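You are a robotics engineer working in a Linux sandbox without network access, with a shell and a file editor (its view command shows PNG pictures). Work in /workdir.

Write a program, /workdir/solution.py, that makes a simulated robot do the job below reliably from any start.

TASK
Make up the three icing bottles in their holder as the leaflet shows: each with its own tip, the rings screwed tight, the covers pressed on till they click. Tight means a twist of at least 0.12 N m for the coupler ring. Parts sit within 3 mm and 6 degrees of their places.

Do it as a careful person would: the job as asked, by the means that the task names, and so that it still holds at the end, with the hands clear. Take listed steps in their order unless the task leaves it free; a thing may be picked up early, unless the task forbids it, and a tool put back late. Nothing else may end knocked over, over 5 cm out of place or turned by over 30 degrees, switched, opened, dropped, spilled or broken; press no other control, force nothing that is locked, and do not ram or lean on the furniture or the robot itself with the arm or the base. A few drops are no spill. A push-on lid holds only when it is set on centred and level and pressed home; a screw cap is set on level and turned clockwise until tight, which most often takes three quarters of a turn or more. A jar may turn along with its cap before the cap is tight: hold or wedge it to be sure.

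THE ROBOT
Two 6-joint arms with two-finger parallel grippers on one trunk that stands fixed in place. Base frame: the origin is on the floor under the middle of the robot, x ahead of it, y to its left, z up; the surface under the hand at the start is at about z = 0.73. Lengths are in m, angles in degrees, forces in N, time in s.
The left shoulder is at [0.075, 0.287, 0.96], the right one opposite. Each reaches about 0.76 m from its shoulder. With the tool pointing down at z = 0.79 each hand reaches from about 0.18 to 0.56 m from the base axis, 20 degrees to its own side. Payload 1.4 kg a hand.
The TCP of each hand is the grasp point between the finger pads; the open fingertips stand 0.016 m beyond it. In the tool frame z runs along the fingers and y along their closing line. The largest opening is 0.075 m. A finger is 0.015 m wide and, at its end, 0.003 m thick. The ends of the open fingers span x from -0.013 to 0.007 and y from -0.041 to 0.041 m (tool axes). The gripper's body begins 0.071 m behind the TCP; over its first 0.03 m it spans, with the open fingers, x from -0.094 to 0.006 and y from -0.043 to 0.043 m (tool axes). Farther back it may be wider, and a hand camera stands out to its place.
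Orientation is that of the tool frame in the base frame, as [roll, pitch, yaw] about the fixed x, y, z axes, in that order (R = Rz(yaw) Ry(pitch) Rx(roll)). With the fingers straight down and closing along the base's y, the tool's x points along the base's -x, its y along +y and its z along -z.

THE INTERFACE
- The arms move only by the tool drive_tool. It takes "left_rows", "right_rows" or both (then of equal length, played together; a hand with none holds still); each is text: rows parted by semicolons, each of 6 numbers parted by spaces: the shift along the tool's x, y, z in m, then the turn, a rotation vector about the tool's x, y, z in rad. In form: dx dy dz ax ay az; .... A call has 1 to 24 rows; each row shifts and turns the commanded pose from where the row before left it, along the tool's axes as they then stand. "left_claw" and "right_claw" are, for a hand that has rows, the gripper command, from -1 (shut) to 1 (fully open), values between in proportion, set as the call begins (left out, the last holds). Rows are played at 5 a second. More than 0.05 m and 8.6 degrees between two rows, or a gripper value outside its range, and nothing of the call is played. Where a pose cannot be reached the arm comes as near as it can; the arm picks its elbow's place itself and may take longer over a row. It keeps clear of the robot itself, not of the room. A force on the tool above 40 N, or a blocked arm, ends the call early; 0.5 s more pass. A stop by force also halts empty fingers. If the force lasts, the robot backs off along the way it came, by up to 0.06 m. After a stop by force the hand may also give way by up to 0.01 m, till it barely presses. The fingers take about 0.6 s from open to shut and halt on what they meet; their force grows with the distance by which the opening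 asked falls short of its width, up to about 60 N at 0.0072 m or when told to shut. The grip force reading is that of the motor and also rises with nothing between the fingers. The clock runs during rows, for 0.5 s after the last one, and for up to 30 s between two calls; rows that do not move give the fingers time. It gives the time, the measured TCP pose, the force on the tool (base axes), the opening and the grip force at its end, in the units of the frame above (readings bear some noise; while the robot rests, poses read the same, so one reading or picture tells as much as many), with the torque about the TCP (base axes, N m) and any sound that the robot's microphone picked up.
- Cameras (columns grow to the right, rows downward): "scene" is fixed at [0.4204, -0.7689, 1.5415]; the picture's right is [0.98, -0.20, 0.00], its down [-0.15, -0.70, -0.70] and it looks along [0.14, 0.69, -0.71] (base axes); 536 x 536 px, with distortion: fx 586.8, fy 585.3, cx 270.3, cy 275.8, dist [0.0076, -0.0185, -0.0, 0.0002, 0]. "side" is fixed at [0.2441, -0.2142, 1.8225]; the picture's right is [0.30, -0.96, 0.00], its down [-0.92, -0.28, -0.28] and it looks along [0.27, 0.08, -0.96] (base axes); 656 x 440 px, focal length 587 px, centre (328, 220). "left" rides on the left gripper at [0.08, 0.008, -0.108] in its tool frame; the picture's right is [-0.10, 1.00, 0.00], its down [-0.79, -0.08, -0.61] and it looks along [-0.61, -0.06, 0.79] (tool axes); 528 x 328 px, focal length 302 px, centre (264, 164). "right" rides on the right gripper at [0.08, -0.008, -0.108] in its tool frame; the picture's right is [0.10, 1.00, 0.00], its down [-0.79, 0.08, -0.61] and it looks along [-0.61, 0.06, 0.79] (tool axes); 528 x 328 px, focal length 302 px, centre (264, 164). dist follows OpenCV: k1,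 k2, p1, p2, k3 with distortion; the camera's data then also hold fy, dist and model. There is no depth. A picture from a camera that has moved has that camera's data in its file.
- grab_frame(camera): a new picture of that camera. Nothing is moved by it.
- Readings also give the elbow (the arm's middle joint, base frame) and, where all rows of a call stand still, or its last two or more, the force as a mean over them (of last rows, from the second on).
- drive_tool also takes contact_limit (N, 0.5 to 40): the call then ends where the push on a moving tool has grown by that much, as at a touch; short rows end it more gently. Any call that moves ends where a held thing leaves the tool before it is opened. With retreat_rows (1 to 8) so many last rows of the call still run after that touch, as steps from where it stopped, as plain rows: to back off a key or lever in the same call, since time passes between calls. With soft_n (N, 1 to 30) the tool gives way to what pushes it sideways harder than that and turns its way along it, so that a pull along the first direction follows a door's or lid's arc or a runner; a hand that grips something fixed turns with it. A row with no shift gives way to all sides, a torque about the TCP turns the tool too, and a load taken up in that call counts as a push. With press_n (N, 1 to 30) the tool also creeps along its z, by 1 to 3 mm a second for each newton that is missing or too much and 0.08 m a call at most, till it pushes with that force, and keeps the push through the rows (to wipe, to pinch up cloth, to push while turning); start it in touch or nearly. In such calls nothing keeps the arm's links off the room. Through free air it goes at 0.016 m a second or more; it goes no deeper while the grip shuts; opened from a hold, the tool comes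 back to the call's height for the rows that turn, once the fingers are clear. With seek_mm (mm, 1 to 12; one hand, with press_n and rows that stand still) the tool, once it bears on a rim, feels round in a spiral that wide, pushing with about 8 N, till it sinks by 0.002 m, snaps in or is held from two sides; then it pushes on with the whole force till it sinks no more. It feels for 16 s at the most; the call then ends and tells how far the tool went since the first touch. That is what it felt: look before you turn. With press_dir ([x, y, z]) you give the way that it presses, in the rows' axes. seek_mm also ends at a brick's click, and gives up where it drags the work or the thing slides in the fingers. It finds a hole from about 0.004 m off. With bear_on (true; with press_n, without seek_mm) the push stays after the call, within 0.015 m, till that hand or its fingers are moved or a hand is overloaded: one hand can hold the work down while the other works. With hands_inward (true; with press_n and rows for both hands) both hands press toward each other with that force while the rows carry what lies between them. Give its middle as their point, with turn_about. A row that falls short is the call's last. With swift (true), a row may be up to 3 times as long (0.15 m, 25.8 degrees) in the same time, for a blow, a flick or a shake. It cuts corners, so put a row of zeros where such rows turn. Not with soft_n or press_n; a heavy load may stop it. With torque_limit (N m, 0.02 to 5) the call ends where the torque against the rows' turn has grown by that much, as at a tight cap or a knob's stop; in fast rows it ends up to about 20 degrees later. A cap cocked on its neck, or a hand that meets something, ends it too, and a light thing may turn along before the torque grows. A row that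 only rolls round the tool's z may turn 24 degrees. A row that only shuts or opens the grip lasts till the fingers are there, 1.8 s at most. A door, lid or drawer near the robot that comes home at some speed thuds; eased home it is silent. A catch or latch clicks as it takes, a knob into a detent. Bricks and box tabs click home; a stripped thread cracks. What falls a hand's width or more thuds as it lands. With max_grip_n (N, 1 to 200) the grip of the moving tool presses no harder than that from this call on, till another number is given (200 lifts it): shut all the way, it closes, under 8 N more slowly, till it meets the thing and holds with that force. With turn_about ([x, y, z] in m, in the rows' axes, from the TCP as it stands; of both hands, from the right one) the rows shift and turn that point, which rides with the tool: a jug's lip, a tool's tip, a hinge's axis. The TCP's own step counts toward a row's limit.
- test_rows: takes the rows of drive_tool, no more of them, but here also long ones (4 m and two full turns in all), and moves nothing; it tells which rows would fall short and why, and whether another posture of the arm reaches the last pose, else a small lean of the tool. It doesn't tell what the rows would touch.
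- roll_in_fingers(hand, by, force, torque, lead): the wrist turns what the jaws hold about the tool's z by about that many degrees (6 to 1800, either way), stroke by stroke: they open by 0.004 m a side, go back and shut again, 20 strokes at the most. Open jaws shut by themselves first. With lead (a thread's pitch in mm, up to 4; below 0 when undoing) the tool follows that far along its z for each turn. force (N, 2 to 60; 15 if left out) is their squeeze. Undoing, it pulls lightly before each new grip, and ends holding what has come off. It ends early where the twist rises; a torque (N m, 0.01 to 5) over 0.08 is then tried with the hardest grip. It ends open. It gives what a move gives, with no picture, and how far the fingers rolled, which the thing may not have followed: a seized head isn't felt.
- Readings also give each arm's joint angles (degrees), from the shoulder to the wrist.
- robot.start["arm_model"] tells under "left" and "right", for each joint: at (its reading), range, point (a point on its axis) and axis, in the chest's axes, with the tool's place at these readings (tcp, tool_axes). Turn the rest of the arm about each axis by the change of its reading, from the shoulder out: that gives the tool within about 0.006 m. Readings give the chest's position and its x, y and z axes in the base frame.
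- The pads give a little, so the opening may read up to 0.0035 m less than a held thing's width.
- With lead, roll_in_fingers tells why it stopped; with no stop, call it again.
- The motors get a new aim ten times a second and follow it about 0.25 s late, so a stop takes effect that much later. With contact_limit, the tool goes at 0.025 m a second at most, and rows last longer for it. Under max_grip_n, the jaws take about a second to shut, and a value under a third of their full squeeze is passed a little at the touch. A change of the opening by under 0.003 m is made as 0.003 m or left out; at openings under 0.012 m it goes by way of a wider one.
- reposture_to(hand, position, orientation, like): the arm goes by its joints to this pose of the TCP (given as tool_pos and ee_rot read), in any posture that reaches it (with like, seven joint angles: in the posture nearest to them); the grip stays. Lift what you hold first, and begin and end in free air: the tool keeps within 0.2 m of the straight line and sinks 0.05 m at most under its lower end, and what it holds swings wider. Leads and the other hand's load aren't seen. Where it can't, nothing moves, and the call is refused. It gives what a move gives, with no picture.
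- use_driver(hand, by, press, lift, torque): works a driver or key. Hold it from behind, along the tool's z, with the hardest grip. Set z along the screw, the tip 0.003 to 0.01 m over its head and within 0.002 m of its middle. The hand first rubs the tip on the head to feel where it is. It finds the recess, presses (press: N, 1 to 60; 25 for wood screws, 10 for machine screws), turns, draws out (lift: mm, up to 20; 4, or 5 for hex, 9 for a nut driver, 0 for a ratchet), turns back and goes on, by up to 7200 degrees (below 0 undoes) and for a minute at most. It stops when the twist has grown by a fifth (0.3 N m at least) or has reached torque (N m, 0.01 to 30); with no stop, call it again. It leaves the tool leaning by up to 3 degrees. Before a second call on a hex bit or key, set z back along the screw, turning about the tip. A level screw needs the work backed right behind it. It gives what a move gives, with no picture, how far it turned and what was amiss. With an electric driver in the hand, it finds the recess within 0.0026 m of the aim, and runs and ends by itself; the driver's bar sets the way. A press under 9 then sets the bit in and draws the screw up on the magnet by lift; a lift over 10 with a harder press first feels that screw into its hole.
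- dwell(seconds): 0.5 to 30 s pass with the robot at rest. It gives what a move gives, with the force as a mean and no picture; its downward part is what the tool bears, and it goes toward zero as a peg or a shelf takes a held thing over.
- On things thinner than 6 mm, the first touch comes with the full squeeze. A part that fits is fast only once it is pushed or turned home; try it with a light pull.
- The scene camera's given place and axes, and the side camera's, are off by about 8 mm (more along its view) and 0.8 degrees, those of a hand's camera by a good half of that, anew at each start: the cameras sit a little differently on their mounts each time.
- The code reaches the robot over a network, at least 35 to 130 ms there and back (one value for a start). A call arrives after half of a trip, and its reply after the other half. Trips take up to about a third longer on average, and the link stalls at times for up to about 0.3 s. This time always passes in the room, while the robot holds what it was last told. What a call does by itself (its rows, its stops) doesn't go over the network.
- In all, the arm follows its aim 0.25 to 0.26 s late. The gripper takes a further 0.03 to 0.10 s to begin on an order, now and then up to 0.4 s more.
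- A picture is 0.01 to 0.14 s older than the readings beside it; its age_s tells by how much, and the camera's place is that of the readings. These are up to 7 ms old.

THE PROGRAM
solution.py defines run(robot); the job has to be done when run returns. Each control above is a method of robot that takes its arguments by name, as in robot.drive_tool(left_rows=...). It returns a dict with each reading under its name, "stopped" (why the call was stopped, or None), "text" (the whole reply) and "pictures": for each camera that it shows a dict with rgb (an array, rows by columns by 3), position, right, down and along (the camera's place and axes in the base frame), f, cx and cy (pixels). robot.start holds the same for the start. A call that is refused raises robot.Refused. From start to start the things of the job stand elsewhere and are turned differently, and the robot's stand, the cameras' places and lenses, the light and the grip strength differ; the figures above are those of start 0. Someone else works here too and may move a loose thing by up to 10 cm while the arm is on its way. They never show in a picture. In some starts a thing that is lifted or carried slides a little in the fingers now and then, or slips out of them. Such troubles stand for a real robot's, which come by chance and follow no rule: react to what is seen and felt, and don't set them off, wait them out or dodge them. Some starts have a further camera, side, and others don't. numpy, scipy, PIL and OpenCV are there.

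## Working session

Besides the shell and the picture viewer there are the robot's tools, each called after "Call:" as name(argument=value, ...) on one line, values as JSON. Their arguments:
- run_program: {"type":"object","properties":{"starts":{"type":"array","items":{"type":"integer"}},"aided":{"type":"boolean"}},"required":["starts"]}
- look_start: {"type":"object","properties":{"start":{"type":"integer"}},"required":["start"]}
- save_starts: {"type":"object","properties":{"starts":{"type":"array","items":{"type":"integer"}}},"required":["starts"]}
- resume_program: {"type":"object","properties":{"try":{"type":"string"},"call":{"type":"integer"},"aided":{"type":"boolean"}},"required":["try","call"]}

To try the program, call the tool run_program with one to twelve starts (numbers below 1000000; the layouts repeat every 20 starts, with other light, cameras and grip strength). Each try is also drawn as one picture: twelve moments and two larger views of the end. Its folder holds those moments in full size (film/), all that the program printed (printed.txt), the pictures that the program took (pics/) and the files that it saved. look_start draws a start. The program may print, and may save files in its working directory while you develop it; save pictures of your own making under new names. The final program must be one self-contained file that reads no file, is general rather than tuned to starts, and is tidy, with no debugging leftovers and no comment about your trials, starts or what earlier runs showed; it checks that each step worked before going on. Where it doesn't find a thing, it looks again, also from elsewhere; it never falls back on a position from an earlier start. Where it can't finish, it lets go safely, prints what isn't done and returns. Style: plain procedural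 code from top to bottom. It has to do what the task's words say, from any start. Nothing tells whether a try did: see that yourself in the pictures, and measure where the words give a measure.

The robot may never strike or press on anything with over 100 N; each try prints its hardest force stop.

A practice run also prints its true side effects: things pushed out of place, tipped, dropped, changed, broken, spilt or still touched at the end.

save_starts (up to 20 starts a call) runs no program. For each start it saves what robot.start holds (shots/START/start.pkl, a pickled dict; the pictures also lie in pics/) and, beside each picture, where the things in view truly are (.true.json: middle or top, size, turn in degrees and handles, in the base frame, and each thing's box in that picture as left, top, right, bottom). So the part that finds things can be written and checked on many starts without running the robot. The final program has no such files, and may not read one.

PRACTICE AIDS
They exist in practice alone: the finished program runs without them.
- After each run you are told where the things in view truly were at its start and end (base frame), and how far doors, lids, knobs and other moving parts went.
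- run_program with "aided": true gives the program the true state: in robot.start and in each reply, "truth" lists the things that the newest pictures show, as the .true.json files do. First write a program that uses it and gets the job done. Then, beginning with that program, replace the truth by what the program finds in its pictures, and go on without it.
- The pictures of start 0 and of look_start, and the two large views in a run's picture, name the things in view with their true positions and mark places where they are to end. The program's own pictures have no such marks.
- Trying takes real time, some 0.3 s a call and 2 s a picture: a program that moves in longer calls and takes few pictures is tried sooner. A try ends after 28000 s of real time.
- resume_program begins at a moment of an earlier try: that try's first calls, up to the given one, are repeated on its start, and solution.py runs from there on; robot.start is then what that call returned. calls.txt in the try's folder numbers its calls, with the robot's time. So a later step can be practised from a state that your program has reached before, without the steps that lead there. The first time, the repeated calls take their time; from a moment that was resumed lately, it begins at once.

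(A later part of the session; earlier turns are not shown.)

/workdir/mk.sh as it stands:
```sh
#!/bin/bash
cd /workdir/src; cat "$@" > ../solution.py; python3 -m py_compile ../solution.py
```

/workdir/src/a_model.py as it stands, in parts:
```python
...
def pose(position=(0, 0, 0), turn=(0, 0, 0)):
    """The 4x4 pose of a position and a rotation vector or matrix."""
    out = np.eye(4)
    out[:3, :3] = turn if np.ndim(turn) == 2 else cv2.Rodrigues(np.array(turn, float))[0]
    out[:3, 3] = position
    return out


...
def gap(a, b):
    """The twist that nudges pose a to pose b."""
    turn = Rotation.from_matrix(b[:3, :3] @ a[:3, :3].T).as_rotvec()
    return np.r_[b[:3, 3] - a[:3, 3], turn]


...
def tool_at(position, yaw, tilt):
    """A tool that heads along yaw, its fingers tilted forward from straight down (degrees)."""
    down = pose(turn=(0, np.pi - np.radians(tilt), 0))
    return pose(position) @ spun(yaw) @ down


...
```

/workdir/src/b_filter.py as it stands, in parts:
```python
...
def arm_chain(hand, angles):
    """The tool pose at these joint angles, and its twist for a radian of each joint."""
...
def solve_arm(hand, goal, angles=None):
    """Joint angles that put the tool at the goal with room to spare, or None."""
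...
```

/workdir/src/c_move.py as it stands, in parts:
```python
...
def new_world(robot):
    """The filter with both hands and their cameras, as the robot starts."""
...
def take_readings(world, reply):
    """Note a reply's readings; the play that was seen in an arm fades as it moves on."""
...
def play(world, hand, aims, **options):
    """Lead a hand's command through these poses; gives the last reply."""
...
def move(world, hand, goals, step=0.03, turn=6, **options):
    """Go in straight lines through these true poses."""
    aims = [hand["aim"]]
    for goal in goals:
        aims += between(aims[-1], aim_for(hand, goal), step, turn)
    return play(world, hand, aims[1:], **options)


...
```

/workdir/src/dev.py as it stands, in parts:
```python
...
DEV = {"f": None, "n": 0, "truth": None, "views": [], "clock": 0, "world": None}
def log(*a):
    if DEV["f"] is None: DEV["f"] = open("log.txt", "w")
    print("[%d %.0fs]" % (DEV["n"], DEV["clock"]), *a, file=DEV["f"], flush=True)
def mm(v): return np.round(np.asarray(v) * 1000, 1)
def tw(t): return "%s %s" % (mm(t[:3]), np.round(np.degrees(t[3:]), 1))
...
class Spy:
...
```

```bash
cd /workdir; cat src/c_move.py src/dev.py src/exp1.py src/run1.py; cat runs/005_start0/log.txt; ls runs/005_start0/ov
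```

```text
# ---------------------------------------------------------------- readings and moves

class Trouble(Exception):
    """A step that could not be done."""


def new_world(robot):
    """The filter with both hands and their cameras, as the robot starts."""
    start = robot.start
    world = {"robot": robot, "frames": [], "doubt": np.zeros((0, 0))}
    for name in HANDS:
        model = start["arm_model"][name]
        axes = np.array(model["axis"], float)[JOINTS]
        limits = np.array(model["range"], float)[JOINTS] + (6, -6)
        limits[2, 0] = 30  # the elbow stays bent
        tool = Rotation.from_matrix(np.transpose(model["tool_axes"])).as_matrix()
        hand = world[name] = add_frame(
            world, ARM_DOUBT, kind="hand", name=name, errors=np.zeros(24), held=None, claw=1,
            chest=pose(start["chest position"], np.transpose(start["chest axes"])),
            points=np.array(model["point"])[JOINTS], axes=axes / norm(axes)[:, None],
            zero=np.array(model["at"])[JOINTS], limits=limits, tool=pose(model["tcp"], tool),
            read=read_pose(start, name), aim=read_pose(start, name))
        hand["mount"] = inverse(hand["read"]) @ camera_pose(start["pictures"][name])
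        hand["camera"] = add_frame(world, spread((3, 3, 5), 0.35), kind="camera", name=name,
                                   parent=hand, link=hand["mount"])
    take_readings(world, start)
    return world


def read_pose(reply, name):
    turn = Rotation.from_euler("xyz", reply[name + "_ee_rot"], degrees=True)
    return pose(reply[name + "_tool_pos"], turn.as_matrix())


def take_readings(world, reply):
    """Note a reply's readings; the play that was seen in an arm fades as it moves on."""
    for name in HANDS:
        hand, read = world[name], read_pose(reply, name)
        moved = gap(hand["read"], read)
        keep = np.exp(-norm(moved[:3]) / 0.1 - norm(moved[3:]) / 0.5)
        play = hand["slots"][-6:]
        world["doubt"][play] *= keep
        world["doubt"][:, play] *= keep
        world["doubt"][play, play] += (1 - keep ** 2) * PLAY
        angles = np.array(reply[name + "_joint angles"])[JOINTS]
        hand.update(read=read, angles=angles, terms=error_terms(hand, angles),
                    errors=hand["errors"] * np.r_[np.ones(18), np.full(6, keep)],
                    width=reply[name + "_width"], force=np.array(reply[name + "_ft_force"]))


def snap(world, hand):
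    """A new picture from a hand's camera."""
    picture = world["robot"].grab_frame(camera=hand["name"])["pictures"][hand["name"]]
    hand["read"] = camera_pose(picture) @ inverse(hand["mount"])
    return make_view(picture, hand["camera"])


def between(a, b, step=0.03, turn=6):
    """Poses from just after a up to b, no more than a step (m) and a turn (degrees) apart."""
    twist = gap(a, b)
    count = int(max(norm(twist[:3]) / step, np.degrees(norm(twist[3:])) / turn)) + 1
    return [nudged(a, twist * (k + 1) / count) for k in range(count)]


def play(world, hand, aims, **options):
    """Lead a hand's command through these poses; gives the last reply."""
    name = hand["name"]
    for first in range(0, len(aims), 24):
        rows = []
        for aim in aims[first:first + 24]:
            twist = gap(hand["aim"], aim).reshape(2, 3) @ hand["aim"][:3, :3]
            rows.append(" ".join(f"{value:.6f}" for value in twist.ravel()))
            hand["aim"] = aim
        reply = world["robot"].drive_tool(**{name + "_rows": "; ".join(rows)}, **options)
        take_readings(world, reply)
        if reply["stopped"]:
            hand["aim"] = hand["read"]
            break
    return reply


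def aim_for(hand, goal):
    """The reading at which the tool truly stands at the goal."""
    angles = solve_arm(hand, goal, hand["angles"])
    terms = hand["terms"] if angles is None else error_terms(hand, angles)
    return nudged(goal, -terms @ hand["errors"])


def move(world, hand, goals, step=0.03, turn=6, **options):
    """Go in straight lines through these true poses."""
    aims = [hand["aim"]]
    for goal in goals:
        aims += between(aims[-1], aim_for(hand, goal), step, turn)
    return play(world, hand, aims[1:], **options)


def settle(world, hand, goal, within=0.0005, tries=8):
    """Make up for the joints' friction till the tool truly stands at the goal."""
    for _ in range(tries):
        miss = gap(where(hand), goal)
        if norm(miss[:3]) < within and np.degrees(norm(miss[3:])) < 0.5:
            break
        play(world, hand, between(hand["aim"], nudged(hand["aim"], miss), 0.01))


def set_jaws(world, hand, opening, force=200):
    """Open or shut the jaws to this opening (m), squeezing with this force (N) at the most."""
    claw = float(np.clip(opening / 0.0375 - 1, -1, 1))
    return play(world, hand, [hand["aim"]], max_grip_n=force, **{hand["name"] + "_claw": claw})


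def calibrate_camera(world, hand):
    """Find how a camera sits on its mount from the fingers in its picture."""
    view = snap(world, hand)
    camera = hand["camera"]
    eye = where(camera)
    points, runs = outline_points(view, eye, hand, where(hand), 5)
    shifts = grid(range(-12, 13), range(-12, 13), range(-16, 17, 2)) / 1000
    scores = edge_scores(view, edge_map(view, 1.5), eye, points, runs, -shifts @ eye[:3, :3].T)
    camera["link"] = camera["link"] @ pose(shifts[scores.argmax()])
    return match(world, view, [hand]).get(hand["name"], 0)


# ---- development hooks
import pickle, time, os
np.set_printoptions(linewidth=200, suppress=True, precision=1)
DEV = {"f": None, "n": 0, "truth": None, "views": [], "clock": 0, "world": None}
def log(*a):
    if DEV["f"] is None: DEV["f"] = open("log.txt", "w")
    print("[%d %.0fs]" % (DEV["n"], DEV["clock"]), *a, file=DEV["f"], flush=True)
def mm(v): return np.round(np.asarray(v) * 1000, 1)
def tw(t): return "%s %s" % (mm(t[:3]), np.round(np.degrees(t[3:]), 1))
def show(a): return "%s yaw %.1f lean %.1f" % (mm(a[:3, 3]), heading(a), lean(a))
class Spy:
    def __init__(s, robot): s.r = robot; s.start = robot.start; s.Refused = robot.Refused; DEV["truth"] = robot.start.get("truth")
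    def __getattr__(s, k):
        def call(**kw):
            DEV["n"] += 1
            r = getattr(s.r, k)(**kw)
            DEV["clock"] = r.get("clock", DEV["clock"]); DEV["reply"] = r
            if r.get("truth"): DEV["truth"] = r["truth"]
            extra = [l for l in r["text"].split("\n") if not l.startswith(("left_", "right_", "chest", "clock", "taken", "left joints", "right joints"))]
            if extra or r["stopped"]: log("REPLY", k, r["stopped"], extra)
            return r
        return call
def overlay(world, view, k=2):
    im = cv2.resize(view["image"].clip(0, 255).astype(np.uint8), None, fx=k, fy=k, interpolation=cv2.INTER_CUBIC)
    eye = where(view["camera"])
    for t in known_things(world) + [view["camera"]["parent"]]:
        for u in project(view, eye, carry(where(t), visible_outline(world, view, t)[0])):
            cv2.circle(im, (int(round((u[0] + .5) * k - .5)), int(round((u[1] + .5) * k - .5))), 1 if k > 2 else 0, (255, 0, 0) if t["kind"] != "hand" else (0, 255, 255), -1)
    return im[::-1, ::-1]
def save_view(world, view, tag=""):
    os.makedirs("ov", exist_ok=True)
    cv2.imwrite("ov/%04d_%s_%s.jpg" % (DEV["n"], view["camera"]["name"][0], tag), overlay(world, view)[:, :, ::-1], [cv2.IMWRITE_JPEG_QUALITY, 92, cv2.IMWRITE_JPEG_SAMPLING_FACTOR, cv2.IMWRITE_JPEG_SAMPLING_FACTOR_444])
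def truth_near(thing):
    word = {"holder": "holder", "bottle": "icing bottle", "tip": "piping", "ring": "ring", "cover": "cover", "board": "board"}[thing["kind"]]
    c = carry(where(thing), UP * {"holder": .023, "bottle": .0555, "tip": .021, "ring": .008, "cover": .01, "board": .004}[thing["kind"]])
    T = [t for t in DEV["truth"] or [] if word in t["name"]]
    if not T: return "no truth"
    t = min(T, key=lambda t: norm(np.array(t["centre"]) - c))
    return "est %s lean %.1f | true %s yaw %s tilt %s" % (mm(c), lean(where(thing)), t["centre"], t["yaw"], t["tilt"])
def things_from_truth(world, truth):
    count = {}
    for t in truth:
        n = t["name"]; kind = [k for w, k in (("holder", "holder"), ("board", "board"), ("icing", "bottle"), ("piping", "tip"), ("ring", "ring"), ("cover", "cover")) if w in n][0]
        count[kind] = count.get(kind, 0) + 1
        name = kind if kind in ("holder", "board") else n.split()[0] + " " + kind if kind in ("bottle", "tip") else "%s %d" % (kind, count[kind])
        world[name] = add_frame(world, spread((.5, .5, .1), (.05, .05, .3 if kind in ("bottle", "holder", "board") else 0)), kind=kind, name=name, parent=None, known=True,
                                link=pose([*t["centre"][:2], t["foot_top_z"][0]]) @ spun(t["yaw"] + 90))
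def coarse_camera(world, view):
    hand = view["camera"]["parent"]; edges = edge_map(view, 2); eye = where(view["camera"])
    P, T = [], []
    for t in known_things(world):
        p, r = visible_outline(world, view, t); P.append(carry(where(t), p)[::2]); T.append((r @ where(t)[:3, :3].T)[::2])
    P, T = np.vstack(P), np.vstack(T)
    turns = np.radians(grid(range(-8, 9), range(-8, 9), (-5, -2.5, 0, 2.5, 5)))
    sc = [edge_scores(view, edges, eye @ pose(turn=w), P, T, np.zeros((1, 3)))[0] for w in turns]
    hand["errors"] = hand["errors"].copy(); tool = where(hand)
    want = gap(tool, eye @ pose(turn=turns[np.argmax(sc)]) @ inverse(view["camera"]["link"]))
    hand["errors"][6:12] += (want.reshape(2, 3) @ tool[:3, :3]).ravel()
def dlook(world, hand, tag="", coarse=False):
    view = snap(world, hand); before = where(hand); t = time.time()
    if coarse: coarse_camera(world, view)
    s = match(world, view, known_things(world))
    log("look", tag, hand["name"], "moved", tw(gap(before, where(hand))), {k: round(float(v), 2) for k, v in s.items()}, "%.2fs" % (time.time() - t))
    save_view(world, view, tag); return s
def prepare(robot):
    robot = Spy(robot); world = new_world(robot); L, R = world["left"], world["right"]
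    for h, y in ((L, .3), (R, -.3)):
        move(world, h, [tool_at((.27, y, .95), 0, 0), tool_at((.25, y, .85), 0, -10)])
        for w in (.075, .03):
            set_jaws(world, h, w); log("mount", calibrate_camera(world, h), tw(gap(h["mount"], h["camera"]["link"])), h["width"])
        set_jaws(world, h, .075); move(world, h, [tool_at((.3, y, .97), 0, 0)])
    things_from_truth(world, json_truth())
    for h, ps in ((L, [((.42, .2, .97), 0, 0), ((.45, .1, .92), -20, 20)]), (R, [((.42, -.15, .95), 10, 0), ((.45, -.2, .85), 20, 30)])):
        for i, p in enumerate(ps):
            move(world, h, [tool_at(*p)]); dlook(world, h, "cal", i == 0)
        move(world, h, [tool_at((.35, .3 if h is L else -.3, .95), 0, 20)])
    return world, L, R
def json_truth():
    T = [("marble bottle holder", .532, .035, -90), ("bottle board", .522, .035, -90), ("pink icing bottle", .582, .335, -84), ("green icing bottle", .542, .235, -99), ("yellow icing bottle", .472, .335, -76),
         ("gold piping tip", .597, -.15, -90), ("black piping tip", .522, -.15, -90), ("silver piping tip", .447, -.15, -90)] + [(n, x, y, -90) for n, y in (("coupler ring", -.22), ("tip cover", -.285)) for x in (.447, .522, .597)]
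    return [dict(name=n, centre=[x, y, 0], yaw=a, foot_top_z=[.73 if "board" in n else .738]) for n, x, y, a in T]
def run(robot):
    world, L, R = prepare(robot)
    for h, ps in ((L, [((.53, .035, .86), -10, 30), ((.53, .035, .85), -10, 30), ((.532, .033, .85), -10, 30), ((.53, .115, .86), 0, 30), ((.53, -.047, .87), 0, 35), ((.35, .3, .95), 0, 20)]), (R, [((.53, -.047, .86), 20, 30), ((.53, -.047, .84), 20, 30), ((.53, .035, .86), 30, 35), ((.52, -.22, .79), 0, 35), ((.45, -.285, .79), 0, 45)])):
        for p in ps:
            goal = tool_at(*p); move(world, h, [goal])
            for k in range(7):
                miss = gap(where(h), goal); log("  miss", tw(miss), "lag", tw(gap(h["read"], h["aim"])), h["force"])
                play(world, h, between(h["aim"], nudged(h["aim"], miss), 0.01))
            dlook(world, h, "servo")
[3 4s] mount 0.8474071296628795 [ 1.4  2.3 -3.3] [-0.1  0.1  0.1] 0.0751
[5 5s] mount 0.7635694586482559 [-0.3  1.8 -0.1] [-0.2  0.2 -0. ] 0.0302
[10 12s] mount 0.8514404075473874 [-0.7 -7.  -5.2] [-0.2  0.1  0.1] 0.0751
[12 13s] mount 0.7601297427620635 [-2.4 -6.1 -1.8] [-0.   0.2  0.3] 0.0302
[16 18s] look cal left moved [-2.4 -1.7  4.9] [-0.5 -2.9 -1. ] {'holder': 0.78, 'board': 0.76, 'pink bottle': 0.7, 'green bottle': 0.77, 'yellow bottle': 0.76, 'gold tip': 0.77, 'black tip': 0.82, 'ring 3': 0.62} 0.55s
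[18 20s] look cal left moved [-0.8 -0.5  0.5] [ 0.5 -0.   0.1] {'holder': 0.75, 'board': 0.8, 'green bottle': 0.81, 'gold tip': 0.75, 'black tip': 0.8, 'silver tip': 0.43, 'ring 1': 0.55, 'ring 2': 0.75, 'ring 3': 0.69, 'cover 2': 0.86, 'cover 3': 0.81} 0.18s
[21 25s] look cal right moved [-1.5  1.8  4.9] [ 0.  -2.  -0.4] {'holder': 0.77, 'board': 0.74, 'green bottle': 0.75, 'gold tip': 0.81, 'black tip': 0.84, 'silver tip': 0.37, 'ring 1': 0.95, 'ring 2': 0.93, 'cover 1': 0.78, 'cover 2': 0.84, 'cover 3': 0.86, 'ring 3': 0.93} 0.50s
[23 27s] look cal right moved [-2.3 -2.2  1.2] [-0.6  0.1 -0.1] {'holder': 0.72, 'board': 0.78, 'green bottle': 0.76, 'gold tip': 0.83, 'black tip': 0.85, 'silver tip': 0.04, 'ring 1': 0.95, 'ring 2': 0.91, 'ring 3': 0.89, 'cover 2': 0.85, 'cover 3': 0.88} 0.22s
[25 32s]   miss [-0.1 -0.4 -2.3] [0.2 0.2 0.2] lag [ 0.2 -0.4 -2.2] [0.2 0.2 0.2] [-4.7  3.3  0.5]
[26 33s]   miss [-1.5  0.7 -0.4] [ 0.  -0.1 -0.2] lag [-1.2  0.3 -2.6] [0.2 0.2 0. ] [-4.2  3.  -0.8]
[27 34s]   miss [0.2 0.1 1.1] [ 0.  -0.4 -0.2] lag [-1.   0.5 -1.5] [ 0.2 -0.2 -0.1] [ 0.8 -0.6  0.6]
[28 35s]   miss [ 0.1 -2.6  4.1] [-0.2 -0.2 -0. ] lag [-0.9 -2.2  2.6] [ 0.1 -0.4 -0.2] [ 4.8 -4.   0. ]
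[29 36s]   miss [1.7 1.2 1.9] [-0.2 -0.2  0.2] lag [ 0.9 -1.   4.4] [-0.2 -0.6  0. ] [-1.2  0.   0.5]
[30 36s]   miss [-0.5 -0.4 -0.7] [-0.1  0.2  0.1] lag [ 0.3 -1.4  3.8] [-0.3 -0.5  0.1] [ 1.3 -0.7 -0.3]
[31 37s]   miss [1.3 1.9 0.2] [0.1 0.  0. ] lag [1.6 0.5 4. ] [-0.2 -0.4  0.1] [-2.9  2.4 -0.1]
[33 38s] look servo left moved [-2.4 -2.   0. ] [-0.2  0.5 -0.2] {'holder': 0.83, 'board': 0.83, 'gold tip': 0.72, 'black tip': 0.82, 'ring 3': 0.76} 0.13s
[34 39s]   miss [-0.1  1.4 -3.9] [ 0.3  0.1 -0. ] lag [ 0.2  1.3 -3.9] [ 0.3  0.1 -0. ] [-4.9  3.1  0.2]
[35 40s]   miss [-0.3  1.1 -1.2] [ 0.3  0.2 -0. ] lag [-0.1  2.5 -5.1] [ 0.6  0.3 -0.1] [ 0.4 -0.2  0.6]
[36 41s]   miss [0.3 0.5 0.8] [0.1 0.  0.1] lag [ 0.2  3.  -4.3] [0.6 0.3 0. ] [-4.1  2.7 -0.1]
[37 42s]   miss [0.  0.2 0.8] [ 0.1  0.  -0. ] lag [ 0.2  3.2 -3.5] [ 0.7  0.3 -0. ] [-0.8 -0.5 -0.4]
[38 42s]   miss [-0.1  0.   0.6] [ 0.1 -0.1 -0. ] lag [ 0.2  3.3 -2.9] [ 0.8  0.3 -0.1] [-1.2  1.2 -0.3]
[39 43s]   miss [-0.1  0.   0.7] [ 0.1 -0.1 -0. ] lag [ 0.1  3.3 -2.2] [ 0.8  0.2 -0.1] [-1.4  0.6  0.3]
[40 44s]   miss [ 0.  -0.1  0.3] [ 0.1 -0.1 -0. ] lag [ 0.1  3.2 -1.8] [ 0.9  0.2 -0.1] [-0.9  1.  -0.6]
[42 45s] look servo left moved [-0.1 -0.5  0.6] [ 0. -0.  0.] {'holder': 0.83, 'board': 0.84, 'gold tip': 0.73, 'ring 3': 0.7} 0.13s
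[43 46s]   miss [ 0.  -0.3 -2.4] [-0.1  0.3  0.1] lag [ 0.4 -0.4 -2.4] [-0.1  0.3  0.1] [-0.2  0.6  0.1]
[44 47s]   miss [-0.1  0.1 -0.7] [ 0.1 -0.   0.2] lag [ 0.3 -0.2 -3.2] [0.  0.3 0.3] [-0.7  1.4  0.3]
[45 47s]   miss [-0.5  0.5  0. ] [ 0.1 -0.1 -0.1] lag [-0.2  0.3 -3.2] [0.1 0.2 0.2] [-1.5  0.7  0.1]
[46 48s]   miss [0.1 0.7 2.2] [ 0.1 -0.1 -0. ] lag [-0.1  1.1 -0.9] [0.2 0.1 0.1] [ 0.3 -1.9 -0.7]
[47 49s]   miss [-0.1 -0.4  1.8] [ 0.1 -0.1 -0.1] lag [-0.1  0.7  0.9] [0.3 0.  0. ] [ 4.  -3.1 -1. ]
[48 50s]   miss [ 1.2 -0.7  2.6] [-0.  -0.4 -0.1] lag [ 1.1 -0.   3.5] [ 0.2 -0.4 -0. ] [-0.9  0.4 -0.1]
[49 50s]   miss [0.7 0.9 0.3] [-0.  -0.3 -0.1] lag [1.8 0.9 3.7] [ 0.2 -0.6 -0.1] [-1.6  2.3 -0.7]
[51 51s] look servo left moved [ 0.2  0.9 -0.5] [0.  0.1 0.1] {'holder': 0.84, 'board': 0.84, 'gold tip': 0.73, 'ring 3': 0.74} 0.15s
[52 53s]   miss [ 1.  -0.5  2.8] [ 0.1 -0.2  0.2] lag [ 1.5 -0.5  2.8] [ 0.1 -0.4  0.2] [-1.3 -0.5  0. ]
[53 54s]   miss [0.2 0.3 0.1] [ 0.1 -0.1  0.2] lag [ 1.7 -0.2  2.9] [ 0.1 -0.5  0.3] [-1.4  0.3 -1.7]
[54 54s]   miss [0.2 0.4 0.5] [ 0.1 -0.1 -0. ] lag [1.9 0.2 3.4] [ 0.2 -0.6  0.3] [-1.   0.1 -0.2]
[55 55s]   miss [-0.3  1.6 -1.3] [-0.2  0.2 -0.2] lag [1.7 1.8 2.1] [-0.1 -0.4  0.2] [ 3.1 -1.7 -0.9]
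[56 56s]   miss [-0.8 -1.6 -0.1] [-0.2  0.2 -0.3] lag [0.9 0.2 2. ] [-0.3 -0.2 -0.1] [ 4.7 -2.2 -0.9]
[57 57s]   miss [0.9 1.  0.3] [-0.  -0.2  0.2] lag [1.8 1.3 2.3] [-0.3 -0.4  0.1] [-3.2  1.7 -0.4]
[58 58s]   miss [-0.2 -0.5 -1.1] [ 0.1 -0.1  0.1] lag [1.6 0.8 1.2] [-0.2 -0.5  0.2] [ 1.1 -0.1  0.2]
[60 59s] look servo left moved [-1.2 -0.5  0.9] [-0.2  0.1 -0. ] {'holder': 0.88, 'board': 0.83, 'green bottle': 0.7} 0.15s
[61 61s]   miss [ 2.5 -1.7  5. ] [-0.5 -0.8  0.4] lag [ 3.6 -1.5  4.5] [-0.4 -0.9  0.4] [-3.2  2.4  0.5]
[62 62s]   miss [-2.6  0.9 -3.7] [ 0.3  0.5 -0.1] lag [ 0.8 -0.6  0.7] [-0.1 -0.4  0.3] [-0.7  0.7  0. ]
[63 62s]   miss [ 0.6 -0.3  5.6] [-0.4 -0.3 -0.4] lag [ 1.6 -1.   6.3] [-0.5 -0.8 -0.1] [-1.9  2.  -1. ]
[64 63s]   miss [-0.6  0.6 -0.7] [-0.   0.2 -0.1] lag [ 0.9 -0.4  5.6] [-0.5 -0.6 -0.2] [ 0.9 -0.5  0.1]
[65 64s]   miss [-1.  -1.3 -2.8] [ 0.3  0.4 -0.3] lag [-0.1 -1.6  2.7] [-0.2 -0.2 -0.4] [ 4.5 -4.2 -0.2]
[66 65s]   miss [-0.   1.  -3.7] [-0.   0.1  0.1] lag [-0.1 -0.7 -1. ] [-0.2 -0.1 -0.3] [ 2.9 -2.6 -0.3]
[67 66s]   miss [ 2.4 -2.3  5.8] [-0.5 -0.5  0. ] lag [ 2.4 -3.   4.8] [-0.7 -0.7 -0.3] [-3.4  2.7 -1.7]
[69 67s] look servo left moved [-1.1  0.  -1.9] [-0.2  0.5  0.1] {'holder': 0.84, 'board': 0.83, 'gold tip': 0.73, 'ring 3': 0.83} 0.12s
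[70 70s]   miss [-2.5  0.7 -1.2] [-0.1  0.3  0.1] lag [-2.   0.6 -0.4] [-0.   0.2  0.1] [ 1.2 -0.7  0.9]
[71 71s]   miss [-0.8 -0.3 -0. ] [-0.1  0.  -0. ] lag [-2.7  0.2 -0.5] [-0.2  0.2  0.1] [1.  0.4 0.7]
[72 72s]   miss [ 0.1 -0.4 -0. ] [-0.1 -0.1 -0. ] lag [-2.6 -0.2 -0.5] [-0.3  0.1  0. ] [0.7 0.1 0.6]
[73 73s]   miss [1.2 0.5 0.1] [-0.  -0.1  0. ] lag [-1.4  0.4 -0.4] [-0.3  0.1  0.1] [-0.8  0.7 -0.4]
[74 74s]   miss [1.4 0.  0.1] [-0.  -0.1  0. ] lag [ 0.1  0.4 -0.3] [-0.4  0.   0.1] [-0.6 -1.3 -0.3]
[75 74s]   miss [ 0.6 -0.4 -0.5] [-0.   0.  -0.1] lag [ 0.6  0.  -0.8] [-0.4  0.1 -0. ] [-0.9  0.2 -0.2]
[76 75s]   miss [ 0.3 -0.3 -0. ] [-0.  -0.1 -0.1] lag [ 1.  -0.2 -0.8] [-0.4 -0.  -0.1] [-1.2 -0.1 -0.4]
[78 76s] look servo left moved [-2.1  0.9  1.6] [ 0.3 -0.3 -0.1] {'holder': 0.71, 'board': 0.66, 'pink bottle': 0.68, 'green bottle': 0.74, 'yellow bottle': 0.78} 0.14s
[79 79s]   miss [ 0.2 -0.2 -1.2] [-0.4  0.4  0. ] lag [ 0.3 -0.2 -1.3] [-0.4  0.4  0. ] [2.9 1.4 0.6]
[80 80s]   miss [-1.  -0.7 -1.8] [ 0.1  0.2 -0.1] lag [-0.6 -0.9 -3.1] [-0.3  0.6 -0.1] [1.9 1.4 0.1]
[81 81s]   miss [-0.1  0.  -0.1] [ 0.3 -0.2 -0. ] lag [-0.7 -0.8 -3.2] [-0.   0.4 -0.2] [0.5 0.3 0.5]
[82 81s]   miss [0.3 0.4 2.2] [ 0.3 -0.2 -0. ] lag [-0.4 -0.4 -1.1] [ 0.3  0.1 -0.2] [ 0.6 -0.4 -0.3]
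[83 82s]   miss [-0.1  0.2  2.3] [-0.  -0.2 -0.1] lag [-0.5 -0.2  1.2] [ 0.3 -0.1 -0.3] [0.  1.3 0.6]
[84 83s]   miss [ 0.4 -0.4  1.3] [-0.   0.1 -0. ] lag [-0.1 -0.5  2.5] [ 0.2  0.  -0.3] [ 5.3  1.6 -0.7]
[85 84s]   miss [0.3 0.5 2.2] [ 0.  -0.1 -0. ] lag [0.3 0.  4.6] [ 0.3 -0.1 -0.3] [-0.4 -1.  -0.7]
[87 85s] look servo right moved [-0.5 -0.3 -1.9] [-0.1  0.3 -0.1] {'holder': 0.81, 'board': 0.84, 'green bottle': 0.55, 'gold tip': 0.66} 0.13s
[88 86s]   miss [-2.1 -0.9 -5.7] [-0.4  0.5  0. ] lag [-2.  -1.  -5.6] [-0.4  0.4  0. ] [-0.1  0.4  0.1]
[89 86s]   miss [1.3 0.9 3.3] [ 0.1 -0.3 -0.1] lag [-0.7 -0.  -2.2] [-0.3  0.1 -0.1] [-4.4 -2.7 -0.2]
[90 87s]   miss [-0.4 -0.7  0.8] [-0.1 -0.1 -0. ] lag [-1.  -0.7 -1.4] [-0.3  0.  -0.1] [ 0.2  0.5 -0.3]
[91 88s]   miss [-0.2 -0.8  1.2] [ 0.2 -0.   0. ] lag [-1.2 -1.5 -0.2] [-0.1 -0.  -0.1] [-0.3 -1.4  0.2]
[92 89s]   miss [0.5 0.7 2.7] [ 0.3 -0.2  0.1] lag [-0.6 -0.8  2.5] [ 0.2 -0.2  0. ] [0.2 0.3 0.1]
[93 90s]   miss [1.5 0.7 1.8] [ 0.1 -0.1  0.1] lag [ 0.9 -0.   4.3] [ 0.3 -0.3  0.1] [ 3.2  0.7 -0.7]
[94 90s]   miss [-0.3  0.1 -1.1] [0.  0.1 0.1] lag [0.6 0.1 3.2] [ 0.3 -0.2  0.1] [-0.5 -0.6  0.4]
[96 91s] look servo right moved [-0.7  1.4  0.4] [-0.1  0.1  0.1] {'holder': 0.79, 'board': 0.84, 'green bottle': 0.73, 'gold tip': 0.72} 0.18s
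[97 93s]   miss [-0.9  1.  -0.8] [-0.2  0.4  0.5] lag [-0.5  0.4 -0.7] [-0.1  0.3  0.5] [-3.4 -3.7 -0.4]
[98 94s]   miss [-1.5 -0.5 -2.3] [-0.1  0.2 -0.2] lag [-2.  -0.2 -3. ] [-0.2  0.5  0.4] [0.6 1.1 0.9]
[99 94s]   miss [1.1 1.  3.1] [ 0.3 -0.3 -0.1] lag [-0.9  0.8  0.1] [0.1 0.2 0.3] [1.2 1.  0.5]
[100 95s]   miss [-0.4 -0.3 -1. ] [ 0.1  0.  -0.1] lag [-1.3  0.6 -0.9] [0.3 0.3 0.2] [-0.9 -0.4  0. ]
[101 96s]   miss [0.4 0.4 3.7] [ 0.  -0.1 -0. ] lag [-1.   0.9  2.8] [0.3 0.2 0.2] [1.1 0.9 0.4]
[102 97s]   miss [0.8 0.8 3.2] [ 0.2 -0.2  0. ] lag [-0.1  1.7  6. ] [ 0.4 -0.   0.2] [ 0.2 -0.2 -0.3]
[103 98s]   miss [-0.3 -0.2 -1.9] [-0.  -0.1 -0. ] lag [-0.4  1.5  4.1] [ 0.4 -0.1  0.2] [-0.3 -0.3 -0.2]
[105 98s] look servo right moved [ 0.9 -1.  -0.3] [-0.2  0.1 -0.1] {'holder': 0.78, 'board': 0.84, 'pink bottle': 0.64, 'green bottle': 0.69} 0.15s
[106 101s]   miss [-1.5 -2.8 -0. ] [-0.3  0.3 -0.5] lag [-1.7 -2.6  0.1] [-0.2  0.2 -0.4] [ 1.9  1.4 -0.6]
[107 102s]   miss [ 1.1 -1.8  1.3] [-0. -0. -0.] lag [-0.6 -4.4  1.4] [-0.2  0.1 -0.5] [-3.  -0.1 -0.3]
[108 103s]   miss [1.  1.7 0.8] [-0.  -0.2  0.3] lag [ 0.4 -2.7  2.2] [-0.2 -0.1 -0.2] [-0.8  0.5 -1.5]
[109 103s]   miss [0.4 0.9 0.3] [-0.1 -0.   0.1] lag [ 0.8 -1.8  2.5] [-0.3 -0.2 -0.1] [-0.2 -0.1 -0.1]
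[110 104s]   miss [0.4 0.7 0.5] [-0.1 -0.   0.1] lag [ 1.1 -1.1  2.9] [-0.3 -0.2  0. ] [ 0.   1.7 -0.5]
[111 105s]   miss [-0.5  1.5 -0.4] [ 0.2  0.1 -0.2] lag [0.6 0.5 2.5] [-0.1 -0.2 -0.1] [ 0.7  0.1 -0.3]
[112 106s]   miss [-1.  -1.1 -1.2] [ 0.2  0.2 -0.2] lag [-0.4 -0.6  1.2] [ 0.1 -0.  -0.3] [ 2.9  0.9 -1.1]
[114 107s] look servo right moved [-0.   0.5  0.1] [0.3 0.1 0.1] {'holder': 0.59, 'board': 0.78, 'gold tip': 0.69, 'black tip': 0.05, 'ring 2': 0.9, 'ring 3': 0.89, 'cover 2': 0.85, 'cover 3': 0.9} 0.15s
[115 108s]   miss [-0.5  0.2  1.5] [ 0.3 -0.3  0. ] lag [-0.3 -0.1  1.4] [ 0.2 -0.3 -0. ] [ 2.1  0.4 -1.5]
[116 109s]   miss [0.2 0.6 0.6] [ 0.1 -0.2  0.1] lag [-0.1  0.5  2. ] [ 0.3 -0.6  0.1] [ 3.   1.3 -1.9]
[117 110s]   miss [1.1 0.3 0.9] [-0.   0.3  0.1] lag [1.  0.8 2.9] [ 0.3 -0.3  0.1] [ 0.4  0.2 -2.7]
[118 111s]   miss [-0.4 -0.5  0.1] [-0.3 -0.  -0.2] lag [0.6 0.2 3. ] [-0.  -0.3 -0.1] [-0.1  1.5 -1.9]
[119 112s]   miss [-0.9 -1.2 -1.4] [-0.2  0.3 -0.3] lag [-0.3 -0.9  1.6] [-0.2  0.  -0.4] [ 0.5 -0.6  0.6]
[120 112s]   miss [-0.2  0.8 -0.6] [ 0.2 -0.   0.2] lag [-0.5 -0.1  1. ] [ 0.   0.  -0.2] [-0.5  0.3  0.8]
[121 113s]   miss [-0.2 -0.3 -0.8] [ 0.2 -0.   0.1] lag [-0.6 -0.3  0.2] [ 0.2  0.  -0.2] [-0.6 -0.4 -1. ]
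[123 114s] look servo right moved [ 1.  -0.2  0.4] [ 0.  -0.1  0. ] {'holder': 0.63, 'board': 0.78, 'gold tip': 0.53, 'black tip': 0.1, 'ring 1': 0.86, 'ring 2': 0.82, 'ring 3': 0.64, 'cover 1': 0.86, 'cover 2': 0.84, 'cover 3': 0.91} 0.17s
0016_l_cal.jpg
0018_l_cal.jpg
0021_r_cal.jpg
0023_r_cal.jpg
0033_l_servo.jpg
0042_l_servo.jpg
0051_l_servo.jpg
0060_l_servo.jpg
0069_l_servo.jpg
0078_l_servo.jpg
0087_r_servo.jpg
0096_r_servo.jpg
0105_r_servo.jpg
0114_r_servo.jpg
0123_r_servo.jpg
```

```bash
cd /workdir; cat > src/run2.py <<'EOF'
def state(world, h, tag, r=None):
    q = solve_arm(h, h["aim"], h["angles"]); qr = solve_arm(h, h["read"], h["angles"])
    J = arm_chain(h, h["angles"])[1]
    dq = np.degrees(np.linalg.solve(J, gap(h["read"], h["aim"])))
    log(tag, "t %.2f" % DEV["clock"], "pos", mm(h["read"][:3, 3]), "lag", tw(gap(h["read"], h["aim"])), "dq", np.array2string(dq, precision=2), "q", np.array2string(h["angles"], precision=2), h["force"])
def run(robot):
    robot = Spy(robot); world = new_world(robot); h = world["left"]
    for goal in (tool_at((.5, .1, .95), -10, 30), tool_at((.53, .035, .9), -10, 30)):
        move(world, h, [goal]); state(world, h, "moved")
        log(DEV["reply"]["text"])
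        for k in range(6):
            take_readings(world, robot.dwell(seconds=0.5 if k < 4 else 3)); state(world, h, "dwell")
        for k in range(6):
            play(world, h, [h["aim"]]); state(world, h, "zero")
        for d in ((0, 0, -1), (0, 0, 1), (1, 0, 0), (0, 1, 0)):
            for k in range(8):
                play(world, h, [pose(np.array(d) / 1000) @ h["aim"]]); state(world, h, "step %s" % (d,))
EOF
./mk.sh a_model.py b_filter.py c_move.py dev.py run2.py
```

```text
(no output)
```

Call:
run_program(starts=[0], aided=true)

```text
start 0: the program ran to its end; ended at 87 s after 90 calls; force stops 0; side effects: none; picture: runs/006_start0/film.png
truly, at the start (base frame, m): marble bottle holder middle [0.532, 0.035, 0.761], turned -90.0 degrees; pink icing bottle middle [0.582, 0.335, 0.793], turned -84.0 degrees; gold piping tip middle [0.597, -0.15, 0.759], turned -90.0 degrees; green icing bottle middle [0.542, 0.235, 0.793], turned -99.0 degrees; silver piping tip middle [0.447, -0.15, 0.759], turned -90.0 degrees; yellow icing bottle middle [0.472, 0.335, 0.793], turned -76.0 degrees; black piping tip middle [0.522, -0.15, 0.759], turned -90.0 degrees; coupler ring middle [0.447, -0.22, 0.746], turned 180.0 degrees; tip cover middle [0.447, -0.285, 0.748], turned 180.0 degrees; coupler ring middle [0.522, -0.22, 0.746], turned 180.0 degrees; tip cover middle [0.522, -0.285, 0.748], turned 180.0 degrees; coupler ring middle [0.597, -0.22, 0.746], turned 180.0 degrees; tip cover middle [0.597, -0.285, 0.748], turned 180.0 degrees; bottle board middle [0.522, 0.035, 0.734], turned -90.0 degrees
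truly, at the end (base frame, m): marble bottle holder middle [0.532, 0.035, 0.761], turned -90.0 degrees; pink icing bottle middle [0.582, 0.335, 0.793], turned -84.0 degrees; gold piping tip middle [0.597, -0.15, 0.759], turned -90.0 degrees; green icing bottle middle [0.542, 0.235, 0.793], turned -99.0 degrees; silver piping tip middle [0.447, -0.15, 0.759], turned -90.0 degrees; yellow icing bottle middle [0.472, 0.335, 0.793], turned -76.0 degrees; black piping tip middle [0.522, -0.15, 0.759], turned -90.0 degrees; coupler ring middle [0.447, -0.22, 0.746], turned 180.0 degrees; tip cover middle [0.447, -0.285, 0.748], turned 180.0 degrees; coupler ring middle [0.522, -0.22, 0.746], turned 180.0 degrees; tip cover middle [0.522, -0.285, 0.748], turned 180.0 degrees; coupler ring middle [0.597, -0.22, 0.746], turned 180.0 degrees; tip cover middle [0.597, -0.285, 0.748], turned 180.0 degrees; bottle board middle [0.522, 0.035, 0.734], turned -90.0 degrees; icing bottle leaflet middle [0.801, -0.315, 0.863], turned -85.0 degrees
```

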